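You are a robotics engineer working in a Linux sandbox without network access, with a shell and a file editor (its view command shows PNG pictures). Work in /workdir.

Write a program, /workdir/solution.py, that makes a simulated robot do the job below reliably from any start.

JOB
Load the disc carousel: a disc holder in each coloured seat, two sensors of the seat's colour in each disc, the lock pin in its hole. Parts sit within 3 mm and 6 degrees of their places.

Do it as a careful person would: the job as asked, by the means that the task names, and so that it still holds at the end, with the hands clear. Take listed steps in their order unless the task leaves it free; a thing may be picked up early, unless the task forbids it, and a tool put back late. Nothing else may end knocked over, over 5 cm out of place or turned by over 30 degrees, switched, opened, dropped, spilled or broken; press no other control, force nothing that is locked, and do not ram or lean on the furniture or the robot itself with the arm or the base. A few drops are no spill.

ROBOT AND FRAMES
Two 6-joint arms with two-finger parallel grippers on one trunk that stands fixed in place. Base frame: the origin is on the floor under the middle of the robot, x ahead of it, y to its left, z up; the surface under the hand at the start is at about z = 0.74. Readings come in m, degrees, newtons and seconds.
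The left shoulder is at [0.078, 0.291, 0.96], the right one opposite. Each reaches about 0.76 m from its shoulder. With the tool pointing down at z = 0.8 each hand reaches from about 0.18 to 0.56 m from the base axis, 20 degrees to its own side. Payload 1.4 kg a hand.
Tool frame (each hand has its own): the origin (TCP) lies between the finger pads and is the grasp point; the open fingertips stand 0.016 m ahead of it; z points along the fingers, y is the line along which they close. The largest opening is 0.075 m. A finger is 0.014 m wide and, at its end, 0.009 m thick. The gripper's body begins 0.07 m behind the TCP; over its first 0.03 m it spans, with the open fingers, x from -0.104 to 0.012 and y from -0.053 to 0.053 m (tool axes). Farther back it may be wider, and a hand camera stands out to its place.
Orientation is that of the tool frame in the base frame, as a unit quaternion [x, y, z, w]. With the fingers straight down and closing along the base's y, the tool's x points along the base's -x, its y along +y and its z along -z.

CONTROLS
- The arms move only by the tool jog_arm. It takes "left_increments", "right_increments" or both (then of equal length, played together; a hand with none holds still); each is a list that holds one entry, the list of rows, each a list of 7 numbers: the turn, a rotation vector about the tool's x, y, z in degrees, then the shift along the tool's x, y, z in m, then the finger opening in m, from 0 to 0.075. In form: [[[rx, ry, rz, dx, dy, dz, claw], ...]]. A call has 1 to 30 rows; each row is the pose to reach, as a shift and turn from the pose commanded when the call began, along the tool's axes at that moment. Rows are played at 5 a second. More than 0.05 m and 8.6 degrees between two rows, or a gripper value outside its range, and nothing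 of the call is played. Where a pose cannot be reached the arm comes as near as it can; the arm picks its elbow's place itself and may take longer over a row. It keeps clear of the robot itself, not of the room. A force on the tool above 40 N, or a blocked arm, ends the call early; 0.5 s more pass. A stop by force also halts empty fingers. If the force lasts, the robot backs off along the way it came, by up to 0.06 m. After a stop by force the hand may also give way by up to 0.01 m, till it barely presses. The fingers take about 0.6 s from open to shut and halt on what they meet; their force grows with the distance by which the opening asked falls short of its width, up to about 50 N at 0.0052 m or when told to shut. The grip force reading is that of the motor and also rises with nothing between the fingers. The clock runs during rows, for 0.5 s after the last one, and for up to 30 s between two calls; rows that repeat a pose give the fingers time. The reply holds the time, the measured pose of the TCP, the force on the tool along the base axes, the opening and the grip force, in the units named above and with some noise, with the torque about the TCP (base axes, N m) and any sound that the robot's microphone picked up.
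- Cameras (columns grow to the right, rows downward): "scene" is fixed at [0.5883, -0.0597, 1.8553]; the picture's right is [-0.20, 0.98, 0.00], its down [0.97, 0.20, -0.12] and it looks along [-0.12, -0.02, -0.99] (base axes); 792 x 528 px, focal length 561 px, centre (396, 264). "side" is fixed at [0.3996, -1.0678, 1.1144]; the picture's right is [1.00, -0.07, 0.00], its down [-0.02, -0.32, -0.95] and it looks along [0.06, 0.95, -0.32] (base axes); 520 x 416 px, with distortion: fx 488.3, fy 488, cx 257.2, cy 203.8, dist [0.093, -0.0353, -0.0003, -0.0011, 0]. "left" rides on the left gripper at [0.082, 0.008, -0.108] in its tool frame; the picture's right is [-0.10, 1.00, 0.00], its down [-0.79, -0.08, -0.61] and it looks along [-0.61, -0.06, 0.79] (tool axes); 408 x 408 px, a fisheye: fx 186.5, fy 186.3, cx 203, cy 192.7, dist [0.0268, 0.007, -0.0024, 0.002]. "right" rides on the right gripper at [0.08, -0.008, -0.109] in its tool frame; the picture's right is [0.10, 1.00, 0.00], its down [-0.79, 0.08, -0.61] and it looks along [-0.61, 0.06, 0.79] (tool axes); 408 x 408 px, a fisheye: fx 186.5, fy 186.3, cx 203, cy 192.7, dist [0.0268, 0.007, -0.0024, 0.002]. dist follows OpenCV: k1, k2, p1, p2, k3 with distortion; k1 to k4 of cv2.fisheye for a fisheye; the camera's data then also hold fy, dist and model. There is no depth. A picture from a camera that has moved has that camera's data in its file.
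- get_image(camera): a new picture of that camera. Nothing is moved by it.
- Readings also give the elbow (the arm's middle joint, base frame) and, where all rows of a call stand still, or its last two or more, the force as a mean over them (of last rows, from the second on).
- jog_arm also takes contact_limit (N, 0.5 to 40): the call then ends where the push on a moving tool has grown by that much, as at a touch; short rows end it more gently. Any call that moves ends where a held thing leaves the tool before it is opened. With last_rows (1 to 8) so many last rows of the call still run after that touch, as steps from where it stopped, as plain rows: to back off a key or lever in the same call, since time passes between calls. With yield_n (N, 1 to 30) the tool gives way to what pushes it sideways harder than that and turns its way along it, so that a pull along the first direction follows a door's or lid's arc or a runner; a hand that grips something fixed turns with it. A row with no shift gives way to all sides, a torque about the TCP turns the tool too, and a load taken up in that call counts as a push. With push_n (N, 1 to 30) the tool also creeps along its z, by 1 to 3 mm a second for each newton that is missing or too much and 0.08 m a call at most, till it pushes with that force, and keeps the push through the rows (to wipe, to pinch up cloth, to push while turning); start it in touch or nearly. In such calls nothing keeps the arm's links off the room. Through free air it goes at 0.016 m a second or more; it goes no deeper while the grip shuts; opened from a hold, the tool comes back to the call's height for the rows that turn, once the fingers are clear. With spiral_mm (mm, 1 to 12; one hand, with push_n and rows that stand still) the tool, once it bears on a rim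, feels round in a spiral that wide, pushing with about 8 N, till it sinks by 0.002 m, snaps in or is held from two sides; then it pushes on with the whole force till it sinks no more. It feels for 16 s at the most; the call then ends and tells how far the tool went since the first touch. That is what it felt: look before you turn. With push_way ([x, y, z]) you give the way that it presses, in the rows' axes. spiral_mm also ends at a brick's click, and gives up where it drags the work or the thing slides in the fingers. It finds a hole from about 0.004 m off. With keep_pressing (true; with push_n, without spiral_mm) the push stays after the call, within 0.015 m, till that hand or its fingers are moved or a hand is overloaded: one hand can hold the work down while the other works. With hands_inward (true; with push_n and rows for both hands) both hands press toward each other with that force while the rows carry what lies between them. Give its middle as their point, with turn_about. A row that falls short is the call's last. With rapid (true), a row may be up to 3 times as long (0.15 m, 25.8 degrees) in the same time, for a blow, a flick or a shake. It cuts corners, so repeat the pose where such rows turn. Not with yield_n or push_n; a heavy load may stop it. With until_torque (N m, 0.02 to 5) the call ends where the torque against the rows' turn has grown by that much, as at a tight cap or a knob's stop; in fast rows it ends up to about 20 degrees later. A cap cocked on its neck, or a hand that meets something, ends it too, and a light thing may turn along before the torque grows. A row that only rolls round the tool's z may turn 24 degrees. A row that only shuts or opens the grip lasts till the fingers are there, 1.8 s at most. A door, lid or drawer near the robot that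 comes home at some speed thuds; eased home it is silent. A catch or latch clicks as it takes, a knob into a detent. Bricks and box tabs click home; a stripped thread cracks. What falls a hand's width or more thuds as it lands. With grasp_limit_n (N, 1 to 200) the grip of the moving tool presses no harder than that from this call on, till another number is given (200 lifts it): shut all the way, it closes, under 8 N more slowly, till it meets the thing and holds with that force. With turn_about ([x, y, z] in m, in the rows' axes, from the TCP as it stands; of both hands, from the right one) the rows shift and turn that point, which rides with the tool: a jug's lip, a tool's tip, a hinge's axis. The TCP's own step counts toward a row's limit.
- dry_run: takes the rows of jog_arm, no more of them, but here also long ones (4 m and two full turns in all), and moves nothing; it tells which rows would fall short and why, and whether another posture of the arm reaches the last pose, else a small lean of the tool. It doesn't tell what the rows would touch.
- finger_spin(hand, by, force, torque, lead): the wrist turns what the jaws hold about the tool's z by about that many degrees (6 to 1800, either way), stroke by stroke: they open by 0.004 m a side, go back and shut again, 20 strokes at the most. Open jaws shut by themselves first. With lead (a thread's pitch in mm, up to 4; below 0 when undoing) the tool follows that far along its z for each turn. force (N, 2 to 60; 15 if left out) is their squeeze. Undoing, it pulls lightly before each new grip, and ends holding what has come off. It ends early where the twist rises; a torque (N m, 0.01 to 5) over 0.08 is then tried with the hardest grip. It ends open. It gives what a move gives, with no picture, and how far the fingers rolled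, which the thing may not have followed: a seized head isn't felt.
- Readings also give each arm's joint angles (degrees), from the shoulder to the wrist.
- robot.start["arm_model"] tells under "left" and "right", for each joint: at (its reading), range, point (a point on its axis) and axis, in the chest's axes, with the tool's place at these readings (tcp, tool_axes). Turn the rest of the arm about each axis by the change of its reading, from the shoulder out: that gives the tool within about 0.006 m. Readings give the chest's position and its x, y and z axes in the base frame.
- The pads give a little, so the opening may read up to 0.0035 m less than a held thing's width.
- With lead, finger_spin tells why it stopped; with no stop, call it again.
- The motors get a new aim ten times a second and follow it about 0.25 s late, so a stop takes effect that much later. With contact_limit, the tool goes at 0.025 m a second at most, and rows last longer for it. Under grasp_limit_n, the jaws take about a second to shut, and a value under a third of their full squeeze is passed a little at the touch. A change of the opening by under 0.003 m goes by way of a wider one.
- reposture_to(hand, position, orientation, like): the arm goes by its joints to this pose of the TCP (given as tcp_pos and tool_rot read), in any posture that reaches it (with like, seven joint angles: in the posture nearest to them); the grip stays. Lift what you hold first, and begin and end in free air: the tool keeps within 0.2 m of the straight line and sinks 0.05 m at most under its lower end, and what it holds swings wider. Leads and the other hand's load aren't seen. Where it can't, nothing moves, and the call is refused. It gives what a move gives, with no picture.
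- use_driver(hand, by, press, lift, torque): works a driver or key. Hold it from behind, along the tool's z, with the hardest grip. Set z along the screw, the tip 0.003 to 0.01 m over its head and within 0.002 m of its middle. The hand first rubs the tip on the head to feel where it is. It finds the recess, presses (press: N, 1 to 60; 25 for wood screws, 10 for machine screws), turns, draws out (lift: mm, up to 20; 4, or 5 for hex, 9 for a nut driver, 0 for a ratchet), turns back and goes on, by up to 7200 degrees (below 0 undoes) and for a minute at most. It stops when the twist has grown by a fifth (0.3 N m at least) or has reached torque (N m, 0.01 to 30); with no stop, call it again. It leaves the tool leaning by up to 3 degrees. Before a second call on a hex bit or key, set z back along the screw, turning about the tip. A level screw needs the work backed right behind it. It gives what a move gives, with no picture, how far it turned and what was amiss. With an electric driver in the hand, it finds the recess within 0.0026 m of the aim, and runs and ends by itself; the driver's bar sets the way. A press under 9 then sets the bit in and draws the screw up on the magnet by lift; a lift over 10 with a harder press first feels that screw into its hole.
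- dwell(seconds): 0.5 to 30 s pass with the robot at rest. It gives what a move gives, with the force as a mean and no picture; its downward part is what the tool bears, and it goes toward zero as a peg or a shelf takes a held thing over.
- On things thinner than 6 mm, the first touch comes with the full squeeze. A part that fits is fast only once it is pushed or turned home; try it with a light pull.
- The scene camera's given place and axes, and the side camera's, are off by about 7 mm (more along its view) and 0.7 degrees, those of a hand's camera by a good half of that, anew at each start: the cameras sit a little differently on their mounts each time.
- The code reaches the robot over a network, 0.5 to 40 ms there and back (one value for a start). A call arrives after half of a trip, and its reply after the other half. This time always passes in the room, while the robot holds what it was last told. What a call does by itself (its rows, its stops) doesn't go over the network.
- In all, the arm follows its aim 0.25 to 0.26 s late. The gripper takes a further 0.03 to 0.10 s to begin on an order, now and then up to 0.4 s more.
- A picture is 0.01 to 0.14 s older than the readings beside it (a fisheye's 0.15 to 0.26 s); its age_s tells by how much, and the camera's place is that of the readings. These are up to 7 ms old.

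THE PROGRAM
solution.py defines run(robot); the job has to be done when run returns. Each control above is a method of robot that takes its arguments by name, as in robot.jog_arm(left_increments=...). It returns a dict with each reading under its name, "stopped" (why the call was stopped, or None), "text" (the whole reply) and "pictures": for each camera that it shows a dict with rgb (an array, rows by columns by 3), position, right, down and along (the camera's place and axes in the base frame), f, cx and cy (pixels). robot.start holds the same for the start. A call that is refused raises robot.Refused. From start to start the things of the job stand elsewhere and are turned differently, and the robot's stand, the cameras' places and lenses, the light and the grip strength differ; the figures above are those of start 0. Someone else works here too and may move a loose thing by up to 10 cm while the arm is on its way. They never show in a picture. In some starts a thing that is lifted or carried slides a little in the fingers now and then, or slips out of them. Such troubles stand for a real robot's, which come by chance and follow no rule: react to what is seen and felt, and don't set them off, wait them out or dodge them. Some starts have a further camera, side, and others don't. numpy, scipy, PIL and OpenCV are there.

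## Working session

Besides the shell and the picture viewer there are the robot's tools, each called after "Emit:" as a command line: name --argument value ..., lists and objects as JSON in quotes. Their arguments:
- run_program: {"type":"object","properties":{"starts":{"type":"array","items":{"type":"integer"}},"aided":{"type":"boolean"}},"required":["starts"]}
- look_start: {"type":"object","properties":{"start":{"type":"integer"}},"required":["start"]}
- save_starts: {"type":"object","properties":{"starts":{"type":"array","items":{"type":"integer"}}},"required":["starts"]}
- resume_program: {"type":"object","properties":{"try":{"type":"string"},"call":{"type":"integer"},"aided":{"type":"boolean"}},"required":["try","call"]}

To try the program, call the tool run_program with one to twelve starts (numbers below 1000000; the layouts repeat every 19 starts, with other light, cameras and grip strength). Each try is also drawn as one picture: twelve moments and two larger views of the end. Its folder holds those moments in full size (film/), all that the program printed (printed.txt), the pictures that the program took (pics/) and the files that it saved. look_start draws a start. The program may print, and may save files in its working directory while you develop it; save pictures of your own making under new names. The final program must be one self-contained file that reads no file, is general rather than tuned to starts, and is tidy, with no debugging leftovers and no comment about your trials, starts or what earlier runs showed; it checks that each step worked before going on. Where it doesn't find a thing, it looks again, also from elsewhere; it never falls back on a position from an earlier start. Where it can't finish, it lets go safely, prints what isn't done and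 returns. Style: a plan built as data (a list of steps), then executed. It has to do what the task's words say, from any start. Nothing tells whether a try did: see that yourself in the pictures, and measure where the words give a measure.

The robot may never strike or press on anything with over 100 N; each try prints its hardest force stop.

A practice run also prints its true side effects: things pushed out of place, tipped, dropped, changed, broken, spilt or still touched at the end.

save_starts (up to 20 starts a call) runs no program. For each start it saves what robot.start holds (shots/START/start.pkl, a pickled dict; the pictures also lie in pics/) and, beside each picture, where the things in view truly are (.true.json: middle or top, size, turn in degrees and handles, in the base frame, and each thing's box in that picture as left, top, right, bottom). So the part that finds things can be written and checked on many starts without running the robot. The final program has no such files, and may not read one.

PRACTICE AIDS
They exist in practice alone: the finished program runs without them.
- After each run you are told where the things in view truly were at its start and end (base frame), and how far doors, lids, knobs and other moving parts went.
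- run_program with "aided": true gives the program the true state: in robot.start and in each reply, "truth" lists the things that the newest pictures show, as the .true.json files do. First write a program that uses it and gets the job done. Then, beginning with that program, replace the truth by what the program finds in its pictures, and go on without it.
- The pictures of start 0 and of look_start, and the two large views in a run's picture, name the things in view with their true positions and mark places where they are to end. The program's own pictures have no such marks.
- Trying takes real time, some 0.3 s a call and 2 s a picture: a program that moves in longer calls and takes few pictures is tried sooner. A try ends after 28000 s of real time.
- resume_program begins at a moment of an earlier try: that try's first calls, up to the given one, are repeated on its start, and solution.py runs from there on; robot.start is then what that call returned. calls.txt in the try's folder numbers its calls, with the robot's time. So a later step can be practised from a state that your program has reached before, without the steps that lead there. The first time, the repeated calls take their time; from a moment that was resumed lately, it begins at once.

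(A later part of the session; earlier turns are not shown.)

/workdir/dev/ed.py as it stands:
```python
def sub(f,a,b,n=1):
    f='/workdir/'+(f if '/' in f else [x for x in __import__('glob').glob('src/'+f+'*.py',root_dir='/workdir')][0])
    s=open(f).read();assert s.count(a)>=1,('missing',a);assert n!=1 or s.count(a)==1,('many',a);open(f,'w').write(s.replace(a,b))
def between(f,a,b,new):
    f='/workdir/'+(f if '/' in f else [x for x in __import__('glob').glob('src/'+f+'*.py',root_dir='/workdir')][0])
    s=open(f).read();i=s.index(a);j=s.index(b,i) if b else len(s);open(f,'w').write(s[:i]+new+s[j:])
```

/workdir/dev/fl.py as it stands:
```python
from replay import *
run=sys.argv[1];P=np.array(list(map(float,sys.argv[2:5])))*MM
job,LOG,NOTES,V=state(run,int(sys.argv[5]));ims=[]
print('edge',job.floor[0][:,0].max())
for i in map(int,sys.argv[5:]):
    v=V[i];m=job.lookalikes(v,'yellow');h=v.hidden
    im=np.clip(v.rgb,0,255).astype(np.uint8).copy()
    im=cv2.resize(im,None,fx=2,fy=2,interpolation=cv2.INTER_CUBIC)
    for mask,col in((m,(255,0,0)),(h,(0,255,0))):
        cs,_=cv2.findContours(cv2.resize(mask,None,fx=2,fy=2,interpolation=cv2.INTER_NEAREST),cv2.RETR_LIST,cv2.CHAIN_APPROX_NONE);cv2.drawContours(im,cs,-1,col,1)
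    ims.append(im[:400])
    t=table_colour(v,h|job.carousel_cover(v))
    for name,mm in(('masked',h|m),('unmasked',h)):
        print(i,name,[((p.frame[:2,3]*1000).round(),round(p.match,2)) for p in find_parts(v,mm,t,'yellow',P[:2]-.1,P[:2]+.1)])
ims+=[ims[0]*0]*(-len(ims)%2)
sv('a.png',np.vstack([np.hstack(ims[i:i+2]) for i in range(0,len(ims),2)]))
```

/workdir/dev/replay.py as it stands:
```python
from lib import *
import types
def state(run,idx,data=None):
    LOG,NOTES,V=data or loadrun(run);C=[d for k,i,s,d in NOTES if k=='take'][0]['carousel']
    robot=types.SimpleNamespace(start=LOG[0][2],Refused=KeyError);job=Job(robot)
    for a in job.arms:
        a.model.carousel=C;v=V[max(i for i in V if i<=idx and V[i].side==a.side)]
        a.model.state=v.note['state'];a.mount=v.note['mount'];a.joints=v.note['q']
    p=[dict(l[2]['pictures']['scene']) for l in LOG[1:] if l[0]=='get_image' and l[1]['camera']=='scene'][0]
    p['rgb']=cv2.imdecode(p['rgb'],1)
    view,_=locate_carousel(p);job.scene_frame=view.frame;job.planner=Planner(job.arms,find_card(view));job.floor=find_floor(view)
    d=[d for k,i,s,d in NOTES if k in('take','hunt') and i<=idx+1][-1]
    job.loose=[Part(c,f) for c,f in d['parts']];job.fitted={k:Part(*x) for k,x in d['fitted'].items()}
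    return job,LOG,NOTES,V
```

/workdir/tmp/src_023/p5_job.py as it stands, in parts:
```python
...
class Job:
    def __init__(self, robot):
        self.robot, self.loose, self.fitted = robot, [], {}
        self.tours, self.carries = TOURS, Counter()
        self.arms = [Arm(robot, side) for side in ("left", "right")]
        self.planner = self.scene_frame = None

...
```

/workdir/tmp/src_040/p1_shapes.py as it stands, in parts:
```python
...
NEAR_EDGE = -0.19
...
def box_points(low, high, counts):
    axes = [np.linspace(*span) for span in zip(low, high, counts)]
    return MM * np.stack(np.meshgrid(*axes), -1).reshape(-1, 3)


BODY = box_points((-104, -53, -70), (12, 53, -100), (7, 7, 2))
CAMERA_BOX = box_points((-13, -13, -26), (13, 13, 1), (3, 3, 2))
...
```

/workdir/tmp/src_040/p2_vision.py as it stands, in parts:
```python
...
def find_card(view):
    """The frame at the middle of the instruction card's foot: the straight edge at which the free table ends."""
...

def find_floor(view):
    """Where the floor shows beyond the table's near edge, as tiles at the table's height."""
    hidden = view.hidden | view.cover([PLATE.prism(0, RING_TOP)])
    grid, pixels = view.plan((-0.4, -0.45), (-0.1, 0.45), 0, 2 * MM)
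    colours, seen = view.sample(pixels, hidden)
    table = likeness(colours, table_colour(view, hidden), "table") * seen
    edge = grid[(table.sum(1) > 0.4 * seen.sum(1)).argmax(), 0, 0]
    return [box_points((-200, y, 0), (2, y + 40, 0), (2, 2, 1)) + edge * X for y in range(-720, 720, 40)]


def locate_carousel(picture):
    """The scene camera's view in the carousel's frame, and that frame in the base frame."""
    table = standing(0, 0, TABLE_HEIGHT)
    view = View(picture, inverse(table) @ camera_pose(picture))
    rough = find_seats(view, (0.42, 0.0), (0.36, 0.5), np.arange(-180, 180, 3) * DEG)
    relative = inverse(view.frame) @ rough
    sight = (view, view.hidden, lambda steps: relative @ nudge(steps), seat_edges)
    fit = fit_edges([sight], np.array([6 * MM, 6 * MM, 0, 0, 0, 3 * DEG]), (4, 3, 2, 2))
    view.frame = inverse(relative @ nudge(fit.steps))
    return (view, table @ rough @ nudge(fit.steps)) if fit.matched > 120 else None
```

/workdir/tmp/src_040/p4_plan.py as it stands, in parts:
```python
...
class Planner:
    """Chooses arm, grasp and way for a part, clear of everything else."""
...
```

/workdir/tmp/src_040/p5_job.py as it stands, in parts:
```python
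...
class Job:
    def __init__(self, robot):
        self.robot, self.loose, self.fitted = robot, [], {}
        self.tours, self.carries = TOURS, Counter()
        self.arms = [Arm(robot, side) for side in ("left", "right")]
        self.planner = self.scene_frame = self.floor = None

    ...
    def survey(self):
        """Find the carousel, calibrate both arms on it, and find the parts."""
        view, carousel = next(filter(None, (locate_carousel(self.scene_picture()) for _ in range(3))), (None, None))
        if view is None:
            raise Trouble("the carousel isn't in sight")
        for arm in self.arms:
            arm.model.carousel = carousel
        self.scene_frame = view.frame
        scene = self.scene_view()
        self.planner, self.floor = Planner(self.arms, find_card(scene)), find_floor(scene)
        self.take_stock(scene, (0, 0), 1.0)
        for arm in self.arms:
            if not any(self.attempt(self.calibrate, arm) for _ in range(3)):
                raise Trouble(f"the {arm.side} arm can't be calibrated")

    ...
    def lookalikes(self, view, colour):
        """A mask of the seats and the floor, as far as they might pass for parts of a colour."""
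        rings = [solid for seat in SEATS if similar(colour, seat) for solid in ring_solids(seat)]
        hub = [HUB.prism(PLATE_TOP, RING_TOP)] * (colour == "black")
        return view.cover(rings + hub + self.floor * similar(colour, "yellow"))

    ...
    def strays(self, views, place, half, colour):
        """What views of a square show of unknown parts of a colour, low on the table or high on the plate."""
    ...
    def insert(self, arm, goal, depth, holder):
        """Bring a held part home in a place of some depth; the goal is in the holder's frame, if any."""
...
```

```bash
cd /workdir; cat src/p4_plan.py; sed -n 296,312p src/p5_job.py; cat dev/ed.py dev/build.sh
```

```text
# ---------------------------------------------------------------- choosing grasps and ways

HEADINGS = np.arange(24) * 15 * DEG
TILTS = np.array([-40, -32, -24, -16, -8, 0, 8, 16, 22, 28, 33, 37, 41, 45, 50]) * DEG
HOVER, SPARE, DETOUR, ROUGH_COST, DRAG_COST = 35 * MM, 7 * MM, 2.0, 2.0, 7.0
STEEP = -np.cos(56 * DEG)
SEATED_TOP = PLATE_TOP + DISC_HEIGHT

# The tool's frame in the part's, the part's width there, how far the fingers may shut, and how little it is liked.
Grasp = namedtuple("Grasp", "frame width shut cost square")
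# How far the fingers may be rolled and turned on a sensor, which they square up as they shut.
Skew = namedtuple("Skew", "turn widening cost")
SKEWS = [Skew(pose(turn(Z, yaw * DEG) @ turn(Y, roll * DEG)), (abs(roll) / 8 + abs(yaw) / 4) * MM,
              3 * bool(roll or yaw) + (abs(roll) + abs(yaw)) / 12)
         for yaw in (0, -16, 16) for roll in (0, -12, 12, -24, 24)]
# One carry: who takes which part, how, and to which frame; the last one ends in the part's place.
Leg = namedtuple("Leg", "arm part grasp skew goal last cost")


def pad_at(height, tilt):
    """Where the pads are when the tips of tilted fingers are as low as for upright pads at some height."""
    tip, edge = FINGER_ROOM[0, 0] - PAD[2], FINGER_ROOM[0, 1]
    return (height - tip + tip * np.cos(tilt) + edge * abs(np.sin(tilt))) * Z


def square_holds(kind, heading, tilt):
    """Where the pads may take a standing part squarely from a heading: point, width there, and cost."""
    across, (thin, wide), centre = abs(np.sin(heading)), 2 * kind.head.half, pad_at(kind.grip_height, tilt)
    if kind is PIN_KIND:
        return [(centre + up * MM * Z, wide, up / 5) for up in (0, 5)]
    if kind is DISC_KIND:
        short = wide / 2 - DISC.flat if across > 0.999 else 0
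        return [(centre - short / 2 * X + up * MM * Z, wide - short, up) for up in (0, 3) if short or across < 0.72]
    if across > 0.999:
        return [(centre + MM * (along * Y + up * Z), thin, (abs(along) + up) / 6)
                for along in (-7, 0, 7) for up in (0, 7)]
    return [(centre + 6 * MM * Z, wide, 1.0)] if across < 0.001 else []


def rough_holds(kind, heading, tilt):
    """Holds askew or off the middle, which only do for carrying a hemmed-in part to a free spot."""
    (ahead, aside, _), holds = turn(Z, heading).T, []
    alongs, ups = ((-9, 0, 9), (0, 3)) if kind is DISC_KIND else ((-5, 0, 5), (-4, 7 * (kind is SENSOR_KIND)))
    for up in ups:
        span = (kind.bulk if up < 0 else kind.head).points @ aside[:2]
        centre = pad_at(kind.grip_height + up * MM, tilt) + (span.max() + span.min()) / 2 * aside
        centre -= 6 * MM * np.sin(tilt) * ahead * (kind is DISC_KIND)
        holds += [(centre + along * MM * ahead, np.round(np.ptp(span), 3), ROUGH_COST + 2 * (along / alongs[-1]) ** 2)
                  for along in alongs]
    return holds


def standing_grasps(holds, headings):
    square = holds is square_holds
    return {kind: [Grasp(pose(axes, point - axes @ PAD), width, width if square else min(width, *2 * kind.head.half),
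                         cost + (tilt / (28 * DEG)) ** 2, square)
                   for heading in headings for tilt, axes in zip(TILTS, pointing(heading, TILTS))
                   for point, width, cost in holds(kind, heading, tilt)] for kind in KINDS}


def stray_grasps(kind):
    """Grasps from all round for a part that doesn't stand, those from above its head first."""
    tilts, grasps = np.arange(36) * 10 * DEG, []
    for heading in HEADINGS[::6 if kind is SENSOR_KIND else 3]:
        across = turn(Z, heading) @ Y
        span = kind.head.points @ across[:2]
        centre = head_of(kind) + 2 * MM * Z + (span.max() + span.min()) / 2 * across
        grasps += [(axes, centre, np.round(np.ptp(span), 3), 0) for axes in pointing(heading, tilts)]
    for side in (-90 * DEG, 90 * DEG):
        grasps += [(axes, kind.height / 2 * Z, kind.height, 1) for axes in turn(X, side) @ pointing(0, tilts)]
    grasps = [Grasp(pose(axes, centre - axes @ (PAD + back * MM * Z)), width, width, cost + (back / 8) ** 2, True)
              for axes, centre, width, cost in grasps for back in (0, 4, 8, 12)]
    return sorted(grasps, key=lambda grasp: grasp.frame[2, 2])


GRASPS, ROUGH_GRASPS = standing_grasps(square_holds, HEADINGS), standing_grasps(rough_holds, np.arange(48) * 7.5 * DEG)
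STRAY_GRASPS = {kind: stray_grasps(kind) for kind in KINDS}


def touches(part):
    """Ways to set a corner of the shut fingertips on top of a part, best into a slot."""
    top, tips = np.r_[part.solid.mean(0)[:2], part.top], finger_points(FINGER_ROOM[:1], 0).reshape(-1, 3)
    points = [(top, 2)] + [(top + 0.65 * part.kind.head.half.max() * way, 3) for way in turn(Z, HEADINGS[::3]) @ X]
    if part.kind is DISC_KIND and part.upright:
        points += [(moved(part.frame @ slot, np.array([[0, along * MM, SLOT_DEPTH - 2 * MM]]))[0], abs(along) / 10)
                   for slot in SLOTS.values() for along in (-6, 0, 6)]
    return [Grasp(inverse(part.frame) @ pose(axes, point - axes @ tips[(tips @ axes[2]).argmin()]),
                  0.0, 0.0, cost + (tilt / (28 * DEG)) ** 2, False)
            for tilt in np.array([-32, -24, -16, 16, 28, 40]) * DEG for roll in (-15 * DEG, 15 * DEG)
            for axes in pointing(HEADINGS, tilt) @ turn(X, roll) for point, cost in points]


def skewed(grasp, skew):
    """A grasp as it is before the fingers shut."""
    pad = pose(position=moved(grasp.frame, PAD[None])[0])
    allowed = grasp.width < 15 * MM or not skew.cost
    return Grasp(pad @ skew.turn @ inverse(pad) @ grasp.frame, grasp.width + skew.widening, grasp.shut,
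                 grasp.cost + skew.cost if allowed else np.inf, grasp.square)


def twins(kind, frame):
    """The frames in which a part looks the same as in the given one."""
    yaws = {DISC_KIND: HEADINGS[:1], SENSOR_KIND: HEADINGS[::12], PIN_KIND: HEADINGS}[kind]
    return frame @ pose(turn(Z, yaws))


def nearest_twin(kind, frame, other):
    frames = twins(kind, frame)
    return frames[(frames[:, :3, :3] * other[:3, :3]).sum((1, 2)).argmax()]


def narrowness(gaps):
    """The cost of the hand's gaps from things."""
    return np.where(gaps > -2 * MM, shortfall(gaps, 12 * MM, 7 * MM) + shortfall(gaps, 5 * MM, 1.8 * MM), np.inf)


def frames_of(grasps):
    return np.array([grasp.frame for grasp in grasps])


def attitudes_for(part):
    """How a part may be set down on its way: standing if it stands, and else on one of its sides."""
    sides = HEADINGS[::3 if part.kind is DISC_KIND else 6]
    return [np.eye(3)] if part.upright else turn(Y, 90 * DEG) @ turn(Z, sides)


def poor_sight(part, eyes):
    """The cost of seeing a part at a flat angle, or only past the carousel's edge."""
    rays = unit(eyes - part.head)
    passing = part.head + rays / np.maximum(rays[:, 2:], 0.05) * max(SEATED_TOP - part.head[2], 0)
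    return shortfall(rays[:, 2], 0.6, 0.3) + 1.5 * (PLATE.gap(passing) < 0) * (part.head[2] < PLATE_TOP)


class Planner:
    """Chooses arm, grasp and way for a part, clear of everything else."""

    def __init__(self, arms, card):
        self.arms, self.card, self.failures = arms, card, []

    def gaps(self, arm, tools, shut, opening, parts):
        """How far the hand stays from table and card, from things, and from the trunk, at some tool frames."""
        opening, obstacles = min(opening, WIDEST), STATION + [part.obstacle for part in parts]
        points = moved(tools, hand_points(opening, arm.mount))
        return np.array([np.minimum(points[..., 2] + 6 * MM, card_gaps(self.card, points)).min(1),
                         np.minimum(least_gaps(points, obstacles), finger_gaps(tools, shut, opening, obstacles)),
                         arm.chain.trunk_gaps(arm.reach(tools)[0]) - 5 * MM])

    def clearance(self, arm, tool, opening, parts):
        return self.gaps(arm, tool[None], opening, opening, parts).min()

    def costs(self, arm, frames, grasps, parts, exactness=1.0):
        """For each frame of a part and each grasp: the cost of the arm being there.

        A nearly straight arm is unsteady, which matters the more, the more exact it has to be.
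        """
        tools = frames[:, None] @ frames_of(grasps)
        joints, margins = arm.reach(tools)
        margins = np.minimum(margins, arm.reach(lifted(tools, exactness * 12 * MM))[1])
        strokes = np.array([(grasp.shut, grasp.width) for grasp in grasps])
        costs = (shortfall(margins, 10 * DEG, 7 * DEG) + shortfall(joints[..., 2], 42 * DEG, 8 * DEG)
                 + exactness * shortfall(joints[..., 2], 58 * DEG, 30 * DEG))
        costs[(margins < 2 * DEG) | (tools[..., 2, 2] > STEEP)] = np.inf
        for failed in [tool for other, tool in self.failures if other is arm]:
            near = np.linalg.norm((tools - failed)[..., :2, 3], axis=-1) < 30 * MM
            costs += 5 * near * np.exp(-np.linalg.norm((tools - failed)[..., :3, :3], axis=(-2, -1)) / 0.5)
        sight = np.linspace(arm.mount[:3, 3], PAD, 14)[:9]
        screens = [Obstacle(TRUNK, arm.base, TRUNK_TOP - TABLE_HEIGHT), *FURNITURE]
        for shut, width in np.unique(strokes, axis=0):
            chosen = np.isfinite(costs) & (strokes == (shut, width)).all(1)
            if chosen.any():
                gaps = self.gaps(arm, tools[chosen], shut, width + SPARE, parts)
                blindness = shortfall(least_gaps(moved(tools[chosen], sight), screens), 14 * MM, 7 * MM)
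                costs[chosen] += narrowness(gaps).sum(0) + np.minimum(blindness, 10)
        return costs

    def take_costs(self, part, grasps, others):
        """For each arm and grasp: the cost of picking a part up."""
        tools = part.frame @ frames_of(grasps)
        costs = np.array([self.costs(arm, part.frame[None], grasps, others)[0]
                          + poor_sight(part, (tools @ arm.mount)[:, :3, 3]) for arm in self.arms])
        return costs + [grasp.cost for grasp in grasps]

    def takes(self, part, others):
        """Grasps for a part, the square ones first; for each arm and grasp the least cost, and the skew for that."""
        grasps, rough = (GRASPS if part.upright else STRAY_GRASPS)[part.kind], ROUGH_GRASPS[part.kind]
        costs = [self.take_costs(part, grasps, others)]
        if part.kind is SENSOR_KIND and part.upright and costs[0].min() > SKEWS[1].cost:
            costs += [self.take_costs(part, [skewed(grasp, skew) for grasp in grasps], others) for skew in SKEWS[1:]]
        costs, skews = np.min(costs, 0), np.argmin(costs, 0)
        if part.upright and costs.min() > ROUGH_COST + DETOUR:
            grasps, costs = grasps + rough, np.c_[costs, self.take_costs(part, rough, others)]
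        return grasps, costs, np.pad(skews, ((0, 0), (0, len(grasps) - skews.shape[1])))

    def room(self, points, obstacles):
        """How far points of the table are from some obstacles, from the card and from the near edge."""
        gaps = [section.gap(moved(inverse(frame), points)) for section, frame, _ in obstacles]
        return np.min([*gaps, card_gaps(self.card, points * (1, 1, 0)), points[:, 0] - NEAR_EDGE], 0)

    def spots(self, arms, kind, attitude, others):
        """Frames at free places on the table, by place and yaw, in which a part may be set down."""
        grid = box_points((-120, -300, 0), (240, 300, 0), (25, 41, 1))
        gaps = self.room(grid, STATION + [other.obstacle for other in others])
        gaps -= (kind.bulk if attitude[2, 2] > 0.5 else kind.fallen).half.max()
        stretch = np.array([np.linalg.norm((grid - arm.shoulder)[:, :2], axis=1) for arm in arms])
        merit = np.minimum(gaps, 45 * MM) * 3 - np.maximum(np.abs(stretch - 0.36).max(0), 0.06)
        merit[gaps < 10 * MM] = -np.inf
        spots = []
        while len(spots) < 6 and np.isfinite(merit.max()):
            spots.append(grid[merit.argmax()])
            merit[np.linalg.norm(grid - spots[-1], axis=1) < 40 * MM] = -np.inf
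        return pose(turn(Z, HEADINGS), np.reshape(spots, (-1, 1, 3))) @ resting(kind, attitude)

    def parkings(self, leg, parts):
        """Frames in which a held part may be set down again, the best first, and last where it was."""
        spots = np.concatenate([self.spots([leg.arm], leg.part.kind, attitude, parts)
                                for attitude in attitudes_for(leg.part)])
        costs = np.array([self.costs(leg.arm, frames, [leg.grasp], parts)[:, 0] for frames in spots])
        best = [spots[k, costs[k].argmin()] for k in np.argsort(costs.min(1))[:3] if costs[k].min() < np.inf]
        return best + [leg.part.frame]

    def legs(self, part, goal, parts, detour=DETOUR, later=()):
        """Ways to carry a part on: to its goal, or else to a spot from which that is easier.

        For a part that doesn't stand, the goal is to stand on the table.
        The later parts will be on the carousel by the time a part is fetched from its spot.
        """
        kind, others = part.kind, [other for other in parts if other is not part]
        grasps, takes, skews = self.takes(part, others)
        finals = [grasp for grasp in grasps if grasp.square and grasp.frame[2, 2] < STEEP]
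        goals = [twins(kind, goal) if part.upright else np.concatenate(self.spots([arm], kind, np.eye(3), others)[:3])
                 for arm in self.arms]
        puts = np.array([self.costs(arm, frames, finals, others, 3.0 if part.upright else 1.0)
                         for arm, frames in zip(self.arms, goals)])
        direct = takes[:, None, :len(finals)] + puts
        a, g, k = np.unravel_index(direct.argmin(), direct.shape)
        legs = [Leg(self.arms[a], part, grasps[k], SKEWS[skews[a, k]], goals[a][g], part.upright, direct.min())]
        onward = puts.min(1) + [grasp.cost for grasp in finals]
        bounds = takes.min(1)[:, None] + onward.min(1) + detour
        for (a, b), attitude in product(sorted(np.ndindex(2, 2), key=lambda pair: bounds[pair]), attitudes_for(part)):
            if bounds[a, b] >= min(leg.cost for leg in legs):
                break
            tools = resting(kind, attitude) @ frames_of(grasps)
            lowest = moved(tools, hand_points(SPARE, self.arms[a].mount))[..., 2].min(1)
            low = np.where(tools[:, 2, 2] < STEEP, narrowness(lowest + 6 * MM), np.inf)
            firsts, seconds = np.argsort(takes[a] + low)[:16], np.argsort(onward[b] + low[:len(finals)])[:16]
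            for frames in self.spots([self.arms[a], self.arms[b]], kind, attitude, others):
                down = self.costs(self.arms[a], frames, [grasps[k] for k in firsts], others)
                up = self.costs(self.arms[b], frames, [grasps[k] for k in seconds], others + list(later))
                total = takes[a, firsts] + down + (up + onward[b, seconds]).min(1)[:, None] + detour
                y, k = np.unravel_index(total.argmin(), total.shape)
                legs.append(Leg(self.arms[a], part, grasps[firsts[k]], SKEWS[skews[a, firsts[k]]],
                                frames[y], False, total.min()))
        return [leg for leg in legs if np.isfinite(leg.cost)]

    def drags(self, part, parts, detour):
        """Ways to draw a part over the table, also from under the plate, to where it is easier to take."""
        others, grasps, legs = [other for other in parts if other is not part], touches(part), []
        starts, size = self.take_costs(part, grasps, others), part.obstacle.section.half.max()
        tall = part.top > PLATE_BOTTOM
        obstacles = (STATION if tall else FURNITURE) + [other.obstacle for other in others]
        for heading, length in product(HEADINGS, (50 * MM, 85 * MM)):
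            path = pose(position=np.linspace(0, length, 6)[:, None] * (turn(Z, heading) @ X))
            gaps = self.room((path @ part.obstacle.frame)[:, :3, 3], obstacles) - size
            if gaps.min() > min(gaps[0] - MM, 5 * MM) and gaps[-1] > 10 * MM:
                end = Part(part.colour, path[-1] @ part.frame)
                onward = self.takes(Part(part.colour, path[-2] @ part.frame), others)[1].min()
                after = onward + detour + DRAG_COST * (1 + 3 * tall)
                for arm, costs in zip(self.arms, starts):
                    best = np.argsort(costs)[:24]
                    way = self.costs(arm, path @ part.frame, [grasps[k] for k in best], others)
                    costs = costs[best] + way.max(0) - np.minimum(way[0], 99) + after + 10 * length
                    legs.append(Leg(arm, part, grasps[best[costs.argmin()]], SKEWS[0], end.frame, False, costs.min()))
        return [leg for leg in legs if np.isfinite(leg.cost)]


    def confirm(self, view, part, aside, yaw, extra=(), least=0):
        """Fit a resting part to a view, past whatever stands before it; tells whether the view agrees."""
        eye = view.frame[:3, 3]
        nearer = [other for other in self.others(part) if other.head[2] > part.head[2] - 15 * MM
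                  and np.linalg.norm(other.head - eye) < np.linalg.norm(part.head - eye)]
        hidden = view.hidden | view.cover([other.solid for other in [*nearer, *extra]])
        on_plate = part.head[2] > PLATE_TOP
        if not on_plate:
            hidden |= self.carousel_cover(view)
        up = aside / 1000 if on_plate else (0.7 if view.located else 1.5) * MM
        fit = self.refit(view, part, resting_spread(view, part, aside, up, yaw), hidden, on_plate)
        return fit.matched >= max(0.45 * fit.seen - 6, least)

    def sits(self, view, part, place):
        """Whether a view shows a part in its place on the carousel."""
        seen = self.confirm(view, part, 2 * MM, 3 * DEG, least=8)
def sub(f,a,b,n=1):
    f='/workdir/'+(f if '/' in f else [x for x in __import__('glob').glob('src/'+f+'*.py',root_dir='/workdir')][0])
    s=open(f).read();assert s.count(a)>=1,('missing',a);assert n!=1 or s.count(a)==1,('many',a);open(f,'w').write(s.replace(a,b))
def between(f,a,b,new):
    f='/workdir/'+(f if '/' in f else [x for x in __import__('glob').glob('src/'+f+'*.py',root_dir='/workdir')][0])
    s=open(f).read();i=s.index(a);j=s.index(b,i) if b else len(s);open(f,'w').write(s[:i]+new+s[j:])
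#!/bin/sh
cd /workdir
python3 - "$@" <<'P'
import sys,glob
files=sorted(glob.glob('src/p[0-9]*.py'))+sys.argv[1:]
open('solution.py','w').write('\n\n\n'.join(open(f).read().strip('\n') for f in files)+'\n')
P
python3 -m py_compile solution.py && rm -rf __pycache__
```

```bash
cd /workdir; cat > tmp/e1.py <<'E'
import sys;sys.path.insert(0,'/workdir/dev')
from ed import *
between('p2','def find_floor(view):','def locate_carousel(picture):','')
sub('p5','self.planner = self.scene_frame = self.floor = None','self.planner = self.scene_frame = None')
sub('p5','self.planner, self.floor = Planner(self.arms, find_card(scene)), find_floor(scene)','self.planner = Planner(self.arms, find_card(scene))')
sub('p5','self.floor * similar','FLOOR_TILES * similar')
sub('p1','''BODY = box_points(''','''# Where the floor shows beyond the table's near edge, at the table's height.
FLOOR_TILES = [box_points((-200, y, 0), (2, y + 40, 0), (2, 2, 1)) + NEAR_EDGE * X for y in range(-720, 720, 40)]
BODY = box_points(''')
sub('dev/res.py',';job.floor=find_floor(view)','')
sub('dev/replay.py',';job.floor=find_floor(view)','')
sub('dev/fl.py',"print('edge',job.floor[0][:,0].max())\n",'')
E
python3 tmp/e1.py; OMP_NUM_THREADS=1 python3 dev/fl.py 040_92 -158 -264 29 95 56 87 91
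cat > dev/fl3.py <<'E'
from replay import *
job,LOG,NOTES,V=state('040_92',95)
job.loose=[p for p in job.loose]
print([(p.colour,(p.frame[:2,3]*1000).round()) for p in job.loose if p.colour=='yellow'])
vs=[V[i] for i in (87,91,95)]
for v in vs: v.located=True
for p in job.strays(vs,np.array([-.12,-.24,0]),0.2,'yellow'): print((p.frame[:3,3]*1000).round(),p.upright,round(p.match,2))
E
OMP_NUM_THREADS=1 python3 dev/fl3.py; cat dev/wrap.py
```

```text
95 masked [(array([-160., -264.]), np.float64(0.85))]
95 unmasked [(array([-188., -347.]), np.float64(0.25)), (array([-160., -264.]), np.float64(0.46)), (array([-176., -276.]), np.float64(0.2)), (array([-185., -329.]), np.float64(0.22))]
56 masked [(array([-159., -263.]), np.float64(0.85))]
56 unmasked [(array([-159., -263.]), np.float64(0.85)), (array([-202., -338.]), np.float64(0.0)), (array([-197., -358.]), np.float64(0.05))]
87 masked [(array([-159., -264.]), np.float64(0.84))]
87 unmasked [(array([-160., -264.]), np.float64(0.54)), (array([-192., -331.]), np.float64(0.13)), (array([-187., -356.]), np.float64(0.13))]
91 masked [(array([-159., -264.]), np.float64(0.9))]
91 unmasked [(array([-159., -264.]), np.float64(0.9)), (array([-196., -321.]), np.float64(0.09)), (array([-196., -358.]), np.float64(0.0))]
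[('yellow', array([ 104., -171.]))]
[-159. -264.    0.] True 0.88
[-186. -290.   14.] False 0.37
[-159. -264.    0.] True 0.88


# ---- dev wrap
import pickle, time, traceback, sys
np.set_printoptions(precision=4,suppress=True,linewidth=200)
LOG=[];NOTES=[];TXT=[];JOB=[]
def say(*a): TXT.append(f"{len(LOG)-1:4d} "+' '.join(str(x) for x in a))
def mm(v): return '['+' '.join(f'{x*1000:.1f}' for x in v)+']'
def six(e): return mm(e[:3])+'['+' '.join(f'{x/DEG:.1f}' for x in e[3:])+']'
class Logged:
    def __init__(s,robot): s.r=robot;s.start=robot.start;s.Refused=robot.Refused
    def __getattr__(s,name):
        def call(**kw):
            t=time.time();r=getattr(s.r,name)(**kw);LOG.append((name,kw,r,time.time()-t))
            odd={k:v for k,v in r.items() if v and not k.startswith(('left_','right_','chest','left joints','right joints')) and k not in('text','time_s','truth','pictures')}
            if odd: say('TEXT',odd)
            return r
        return call
def hook(cls,name):
    def deco(f):
        old=getattr(cls,name)
        setattr(cls,name,lambda s,*a,**k:f(old,s,*a,**k))
    return deco
@hook(Arm,'send')
def _(old,s,commands,**kw):
    q0,c0=s.joints,s.command
    try: return old(s,commands,**kw)
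    finally: NOTES.append(('send',len(LOG),s.side,dict(q0=q0,c0=c0,cmds=np.array(commands),q=s.joints,slack=s.slack,tool=s.tool,opening=s.opening,width=s.width)))
@hook(Arm,'look')
def _(old,s,*a,**kw):
    before=s.trim@s.model.camera(s.joints,s.slack);t0=s.tool
    LASTEDGE.clear();v=old(s,*a,**kw);v.index=len(LOG);f,w=LASTEDGE[0],LASTEDGE[-1];v.width=s.width
    v.fit=w if w.matched>40 and w.share>max(f.share+.15,.7) else f
    if v.fit is not f: say('  WIDER',f.matched,round(f.share,2),six(w.steps))
    NOTES.append(('look',len(LOG),s.side,dict(frame=v.frame,located=v.located,fit=tuple(v.fit),q=s.joints,slack=s.slack,width=s.width,mount=s.mount,state=s.model.state,before=before,hidden=np.packbits(v.hidden))))
    say('  look',s.side[0],v.located,v.fit.matched,round(v.fit.share,2),'tip moved',mm(moved(s.tool,PAD[None])[0]-moved(t0,PAD[None])[0]),'q',(s.joints/DEG).round(0).astype(int).tolist())
    return v
@hook(Arm,'settle')
def _(old,s,goal,leeway,point=PAD,over=0.0,**kw):
    def m():
        a,b=s.slopes(goal,point);return a-a[2]*(b[1]/b[1,2]-np.eye(6)[2]) if over else a
    n=len(LOG);m0=m();r=old(s,goal,leeway,point,over,**kw)
    NOTES.append(('settle',len(LOG),s.side,dict(goal=goal,over=over,n=len(LOG)-n,ok=r,miss=m(),point=point)))
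    say('  settle',r,len(LOG)-n,mm(m0[:3]),'->',six(m()));return r
@hook(Arm,'inch')
def _(old,s,steps,**kw):
    q=s.joints;r=old(s,steps,**kw);NOTES.append(('inch',len(LOG),s.side,dict(q0=q,q=s.joints,steps=steps,short=r,breakaway=s.breakaway,dip=bool(kw))));return r
@hook(Arm,'dip')
def _(old,s,drop,point=PAD):
    t=s.tool;old(s,drop,point);say('  dip',mm([drop]),'moved',mm(s.miss(t,point)),'F',LOG[-1][2][s.side+'_contact_force'])
@hook(Search,'missed')
def _(old,s,aim):
    old(s,aim);say('  MISSED',mm(aim),'next',mm(s.aim()))
@hook(Job,'sight')
def _(old,s,arm,holder=None):
    try: return old(s,arm,holder)
    finally: NOTES.append(('sight',len(LOG),arm.side,dict(colour=arm.held.colour,held=arm.held.frame,tool=arm.tool,holder=holder.frame if holder else None)))
@hook(Arm,'press')
def _(old,s,drop,shake=0.0):
    t=s.tool;p=s.held.frame[:3,3];old(s,drop,shake);say('  press',mm([drop,shake]),'moved',mm(s.miss(t,p)),'F',LOG[-1][2][s.side+'_contact_force'])
@hook(Arm,'line')
def _(old,s,goal,*a,**kw):
    r=old(s,goal,*a,**kw);say('  line z',mm(goal[2:3,3]),'miss',mm(s.miss(goal)),'F',r[s.side+'_contact_force']);return r
@hook(Arm,'grip')
def _(old,s,*a,**kw):
    r=old(s,*a,**kw);say('  grip',mm([s.opening,s.width]),r[s.side+'_gripper_force']);return r
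@hook(Job,'refit')
def _(old,s,view,part,*a,**kw):
    f0=part.frame;r=old(s,view,part,*a,**kw)
    NOTES.append(('refit',getattr(view,'index',0),part.colour,dict(before=f0,frame=part.frame,fit=tuple(r))))
    say('    refit',part.colour,f'{r.matched}/{r.seen}',six(steps_of(inverse(f0)@part.frame)),'at',mm(part.frame[:3,3]),round(yaw_of(part.frame)/DEG,1));return r
def pd(p): return f"{p.colour[:3]}{'' if p.upright else '_'}{mm(p.head)}{round(yaw_of(p.frame)/DEG) if p.upright else p.frame[2,:3].round(2).tolist()}/{p.match:.2f}"
@hook(Job,'take')
def _(old,s,leg):
    part,grasp=leg.part,leg.grasp;NOTES.append(('take',len(LOG),leg.arm.side,dict(colour=part.colour,frame=part.frame,grasp=grasp.frame,width=grasp.width,skew=leg.skew.turn,last=leg.last,carousel=leg.arm.model.carousel,parts=[(p.colour,p.frame) for p in s.loose],fitted={k:(p.colour,p.frame) for k,p in s.fitted.items()})))
    say(' TAKE',leg.arm.side,pd(part),'' if grasp.square else 'ROUGH','tilt',round(np.arcsin(-(part.frame@grasp.frame)[2,0])/DEG),'w',mm([grasp.width]),'pad',mm(moved(grasp.frame,PAD[None])[0]),'skew',(steps_of(leg.skew.turn)[4:]/DEG).round(),'cost',round(leg.cost,1),'last',leg.last);old(s,leg)
    say('  held off',six(steps_of(grasp.frame@leg.arm.held.frame)))
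@hook(Job,'drag')
def _(old,s,leg):
    part,grasp=leg.part,leg.grasp;NOTES.append(('take',len(LOG),leg.arm.side,dict(colour=part.colour,frame=part.frame,grasp=grasp.frame,width=grasp.width,skew=leg.skew.turn,last=leg.last,carousel=leg.arm.model.carousel,parts=[(p.colour,p.frame) for p in s.loose],fitted={k:(p.colour,p.frame) for k,p in s.fitted.items()})))
    say(' DRAG',leg.arm.side,pd(part),'by',mm((leg.goal-part.frame)[:3,3]),'tilt',round(np.arcsin(-(part.frame@grasp.frame)[2,0])/DEG),'cost',round(leg.cost,1));old(s,leg)
@hook(Job,'strays')
def _(old,s,*a):
    for p in old(s,*a):
        if p.match>0.15: say('  stray',pd(p))
        yield p
@hook(Job,'insert')
def _(old,s,arm,goal,depth,holder):
    NOTES.append(('put',len(LOG),arm.side,dict(goal=holder.frame@goal if holder else goal,depth=depth,held=arm.held.frame)));say(' PUT',mm((holder.frame@goal if holder else goal)[:3,3]));return old(s,arm,goal,depth,holder)
@hook(Job,'set_down')
def _(old,s,leg,place):
    NOTES.append(('put',len(LOG),leg.arm.side,dict(goal=place,depth=0,held=leg.arm.held.frame)));say(' DOWN',pd(Part(leg.part.colour,place)),'tilt',round(np.arcsin(-(place@leg.grasp.frame)[2,0])/DEG));return old(s,leg,place)
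@hook(Job,'sits')
def _(old,s,view,p,place):
    ok=old(s,view,p,place);NOTES.append(('sits',len(LOG),'',dict(frame=p.frame,place=place,ok=ok,colour=p.colour)))
    say('  sits' if ok else '  NOT SITS',p.colour,'off',six(steps_of(inverse(place)@nearest_twin(p.kind,p.frame,place))));return ok
@hook(Job,'attempt')
def _(old,s,action,*a):
    def act(*a):
        try: action(*a)
        except (Trouble,s.robot.Refused) as t: say('TROUBLE',t);raise
        except Exception: say('TROUBLE BUG',traceback.format_exc());print(traceback.format_exc(limit=-3));raise
    return old(s,act,*a)
@hook(Job,'hunt')
def _(old,s,place,colours,step=None):
    n=len(s.loose);i=len(LOG);old(s,place,colours,step);say(' HUNT',mm(place),colours,'found',[pd(p) for p in s.loose[n:]])
    NOTES.append(('hunt',len(LOG),'',dict(first=i,place=place,colours=colours,parts=[(p.colour,p.frame) for p in s.loose[:n]],fitted={k:(p.colour,p.frame) for k,p in s.fitted.items()},found=[(p.colour,p.frame) for p in s.loose[n:]])))
@hook(Job,'recognise')
def _(old,s,views,step):
    ok=old(s,views,step);say(' RECOGNISE',step.name,ok,six(LASTFIT[0].steps),LASTFIT[0].matched,LASTFIT[0].seen);return ok
LASTEDGE=[];_fe=fit_edges
def fit_edges(*a,**k):
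    r=_fe(*a,**k);LASTEDGE.append(r);return r
LASTFIT=[];_fp=fit_part
def fit_part(*a,**k):
    r=_fp(*a,**k);LASTFIT[:]=[r[1]];return r
_rise=rise
def rise(view,disc):
    r=_rise(view,disc);say('  rise',mm([r]));return r
@hook(Job,'fit')
def _(old,s,step):
    if step.name in s.fitted: return
    JOB[:]=[s];say('STEP',step.name,'loose',[(p.colour[:3],round(float(p.match),2)) for p in s.loose] if step is STEPS[0] else len(s.loose));old(s,step)
    if step.name not in s.fitted: say('GAVE UP',[pd(p) for p in s.loose])
def finish():
    pics={}
    for i,l in enumerate(LOG):
        for c,p in l[2].get('pictures',{}).items() if i else ():
            p['rgb']=cv2.imencode('.png',p['rgb'])[1]
            if c!='scene': pics[i]=p.pop('rgb')
    keys=list(pics)
    for k in range(0,len(keys),100): pickle.dump({i:pics[i] for i in keys[k:k+100]},open(f'pics{k//100}.pkl','wb'))
    pickle.dump((LOG,NOTES),open('log.pkl','wb'));open('log.txt','w').write('\n'.join(TXT)+'\n')
_run=run
def run(robot):
    LOG.append(('start',{},robot.start,0));t=time.time()
    try: _run(Logged(robot))
    except Exception: print(traceback.format_exc(limit=-4))
    finally:
        finish()
        print('real',round(time.time()-t),'in calls',round(sum(l[3] for l in LOG)),'calls',len(LOG))
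```

```bash
cd /workdir; sh dev/build.sh dev/wrap.py; rm -rf tmp/src_041; cp -r src tmp/src_041; df -h /workdir | tail -1
```

```text
/dev/vda        252G  8.9G   73G  11% /
```

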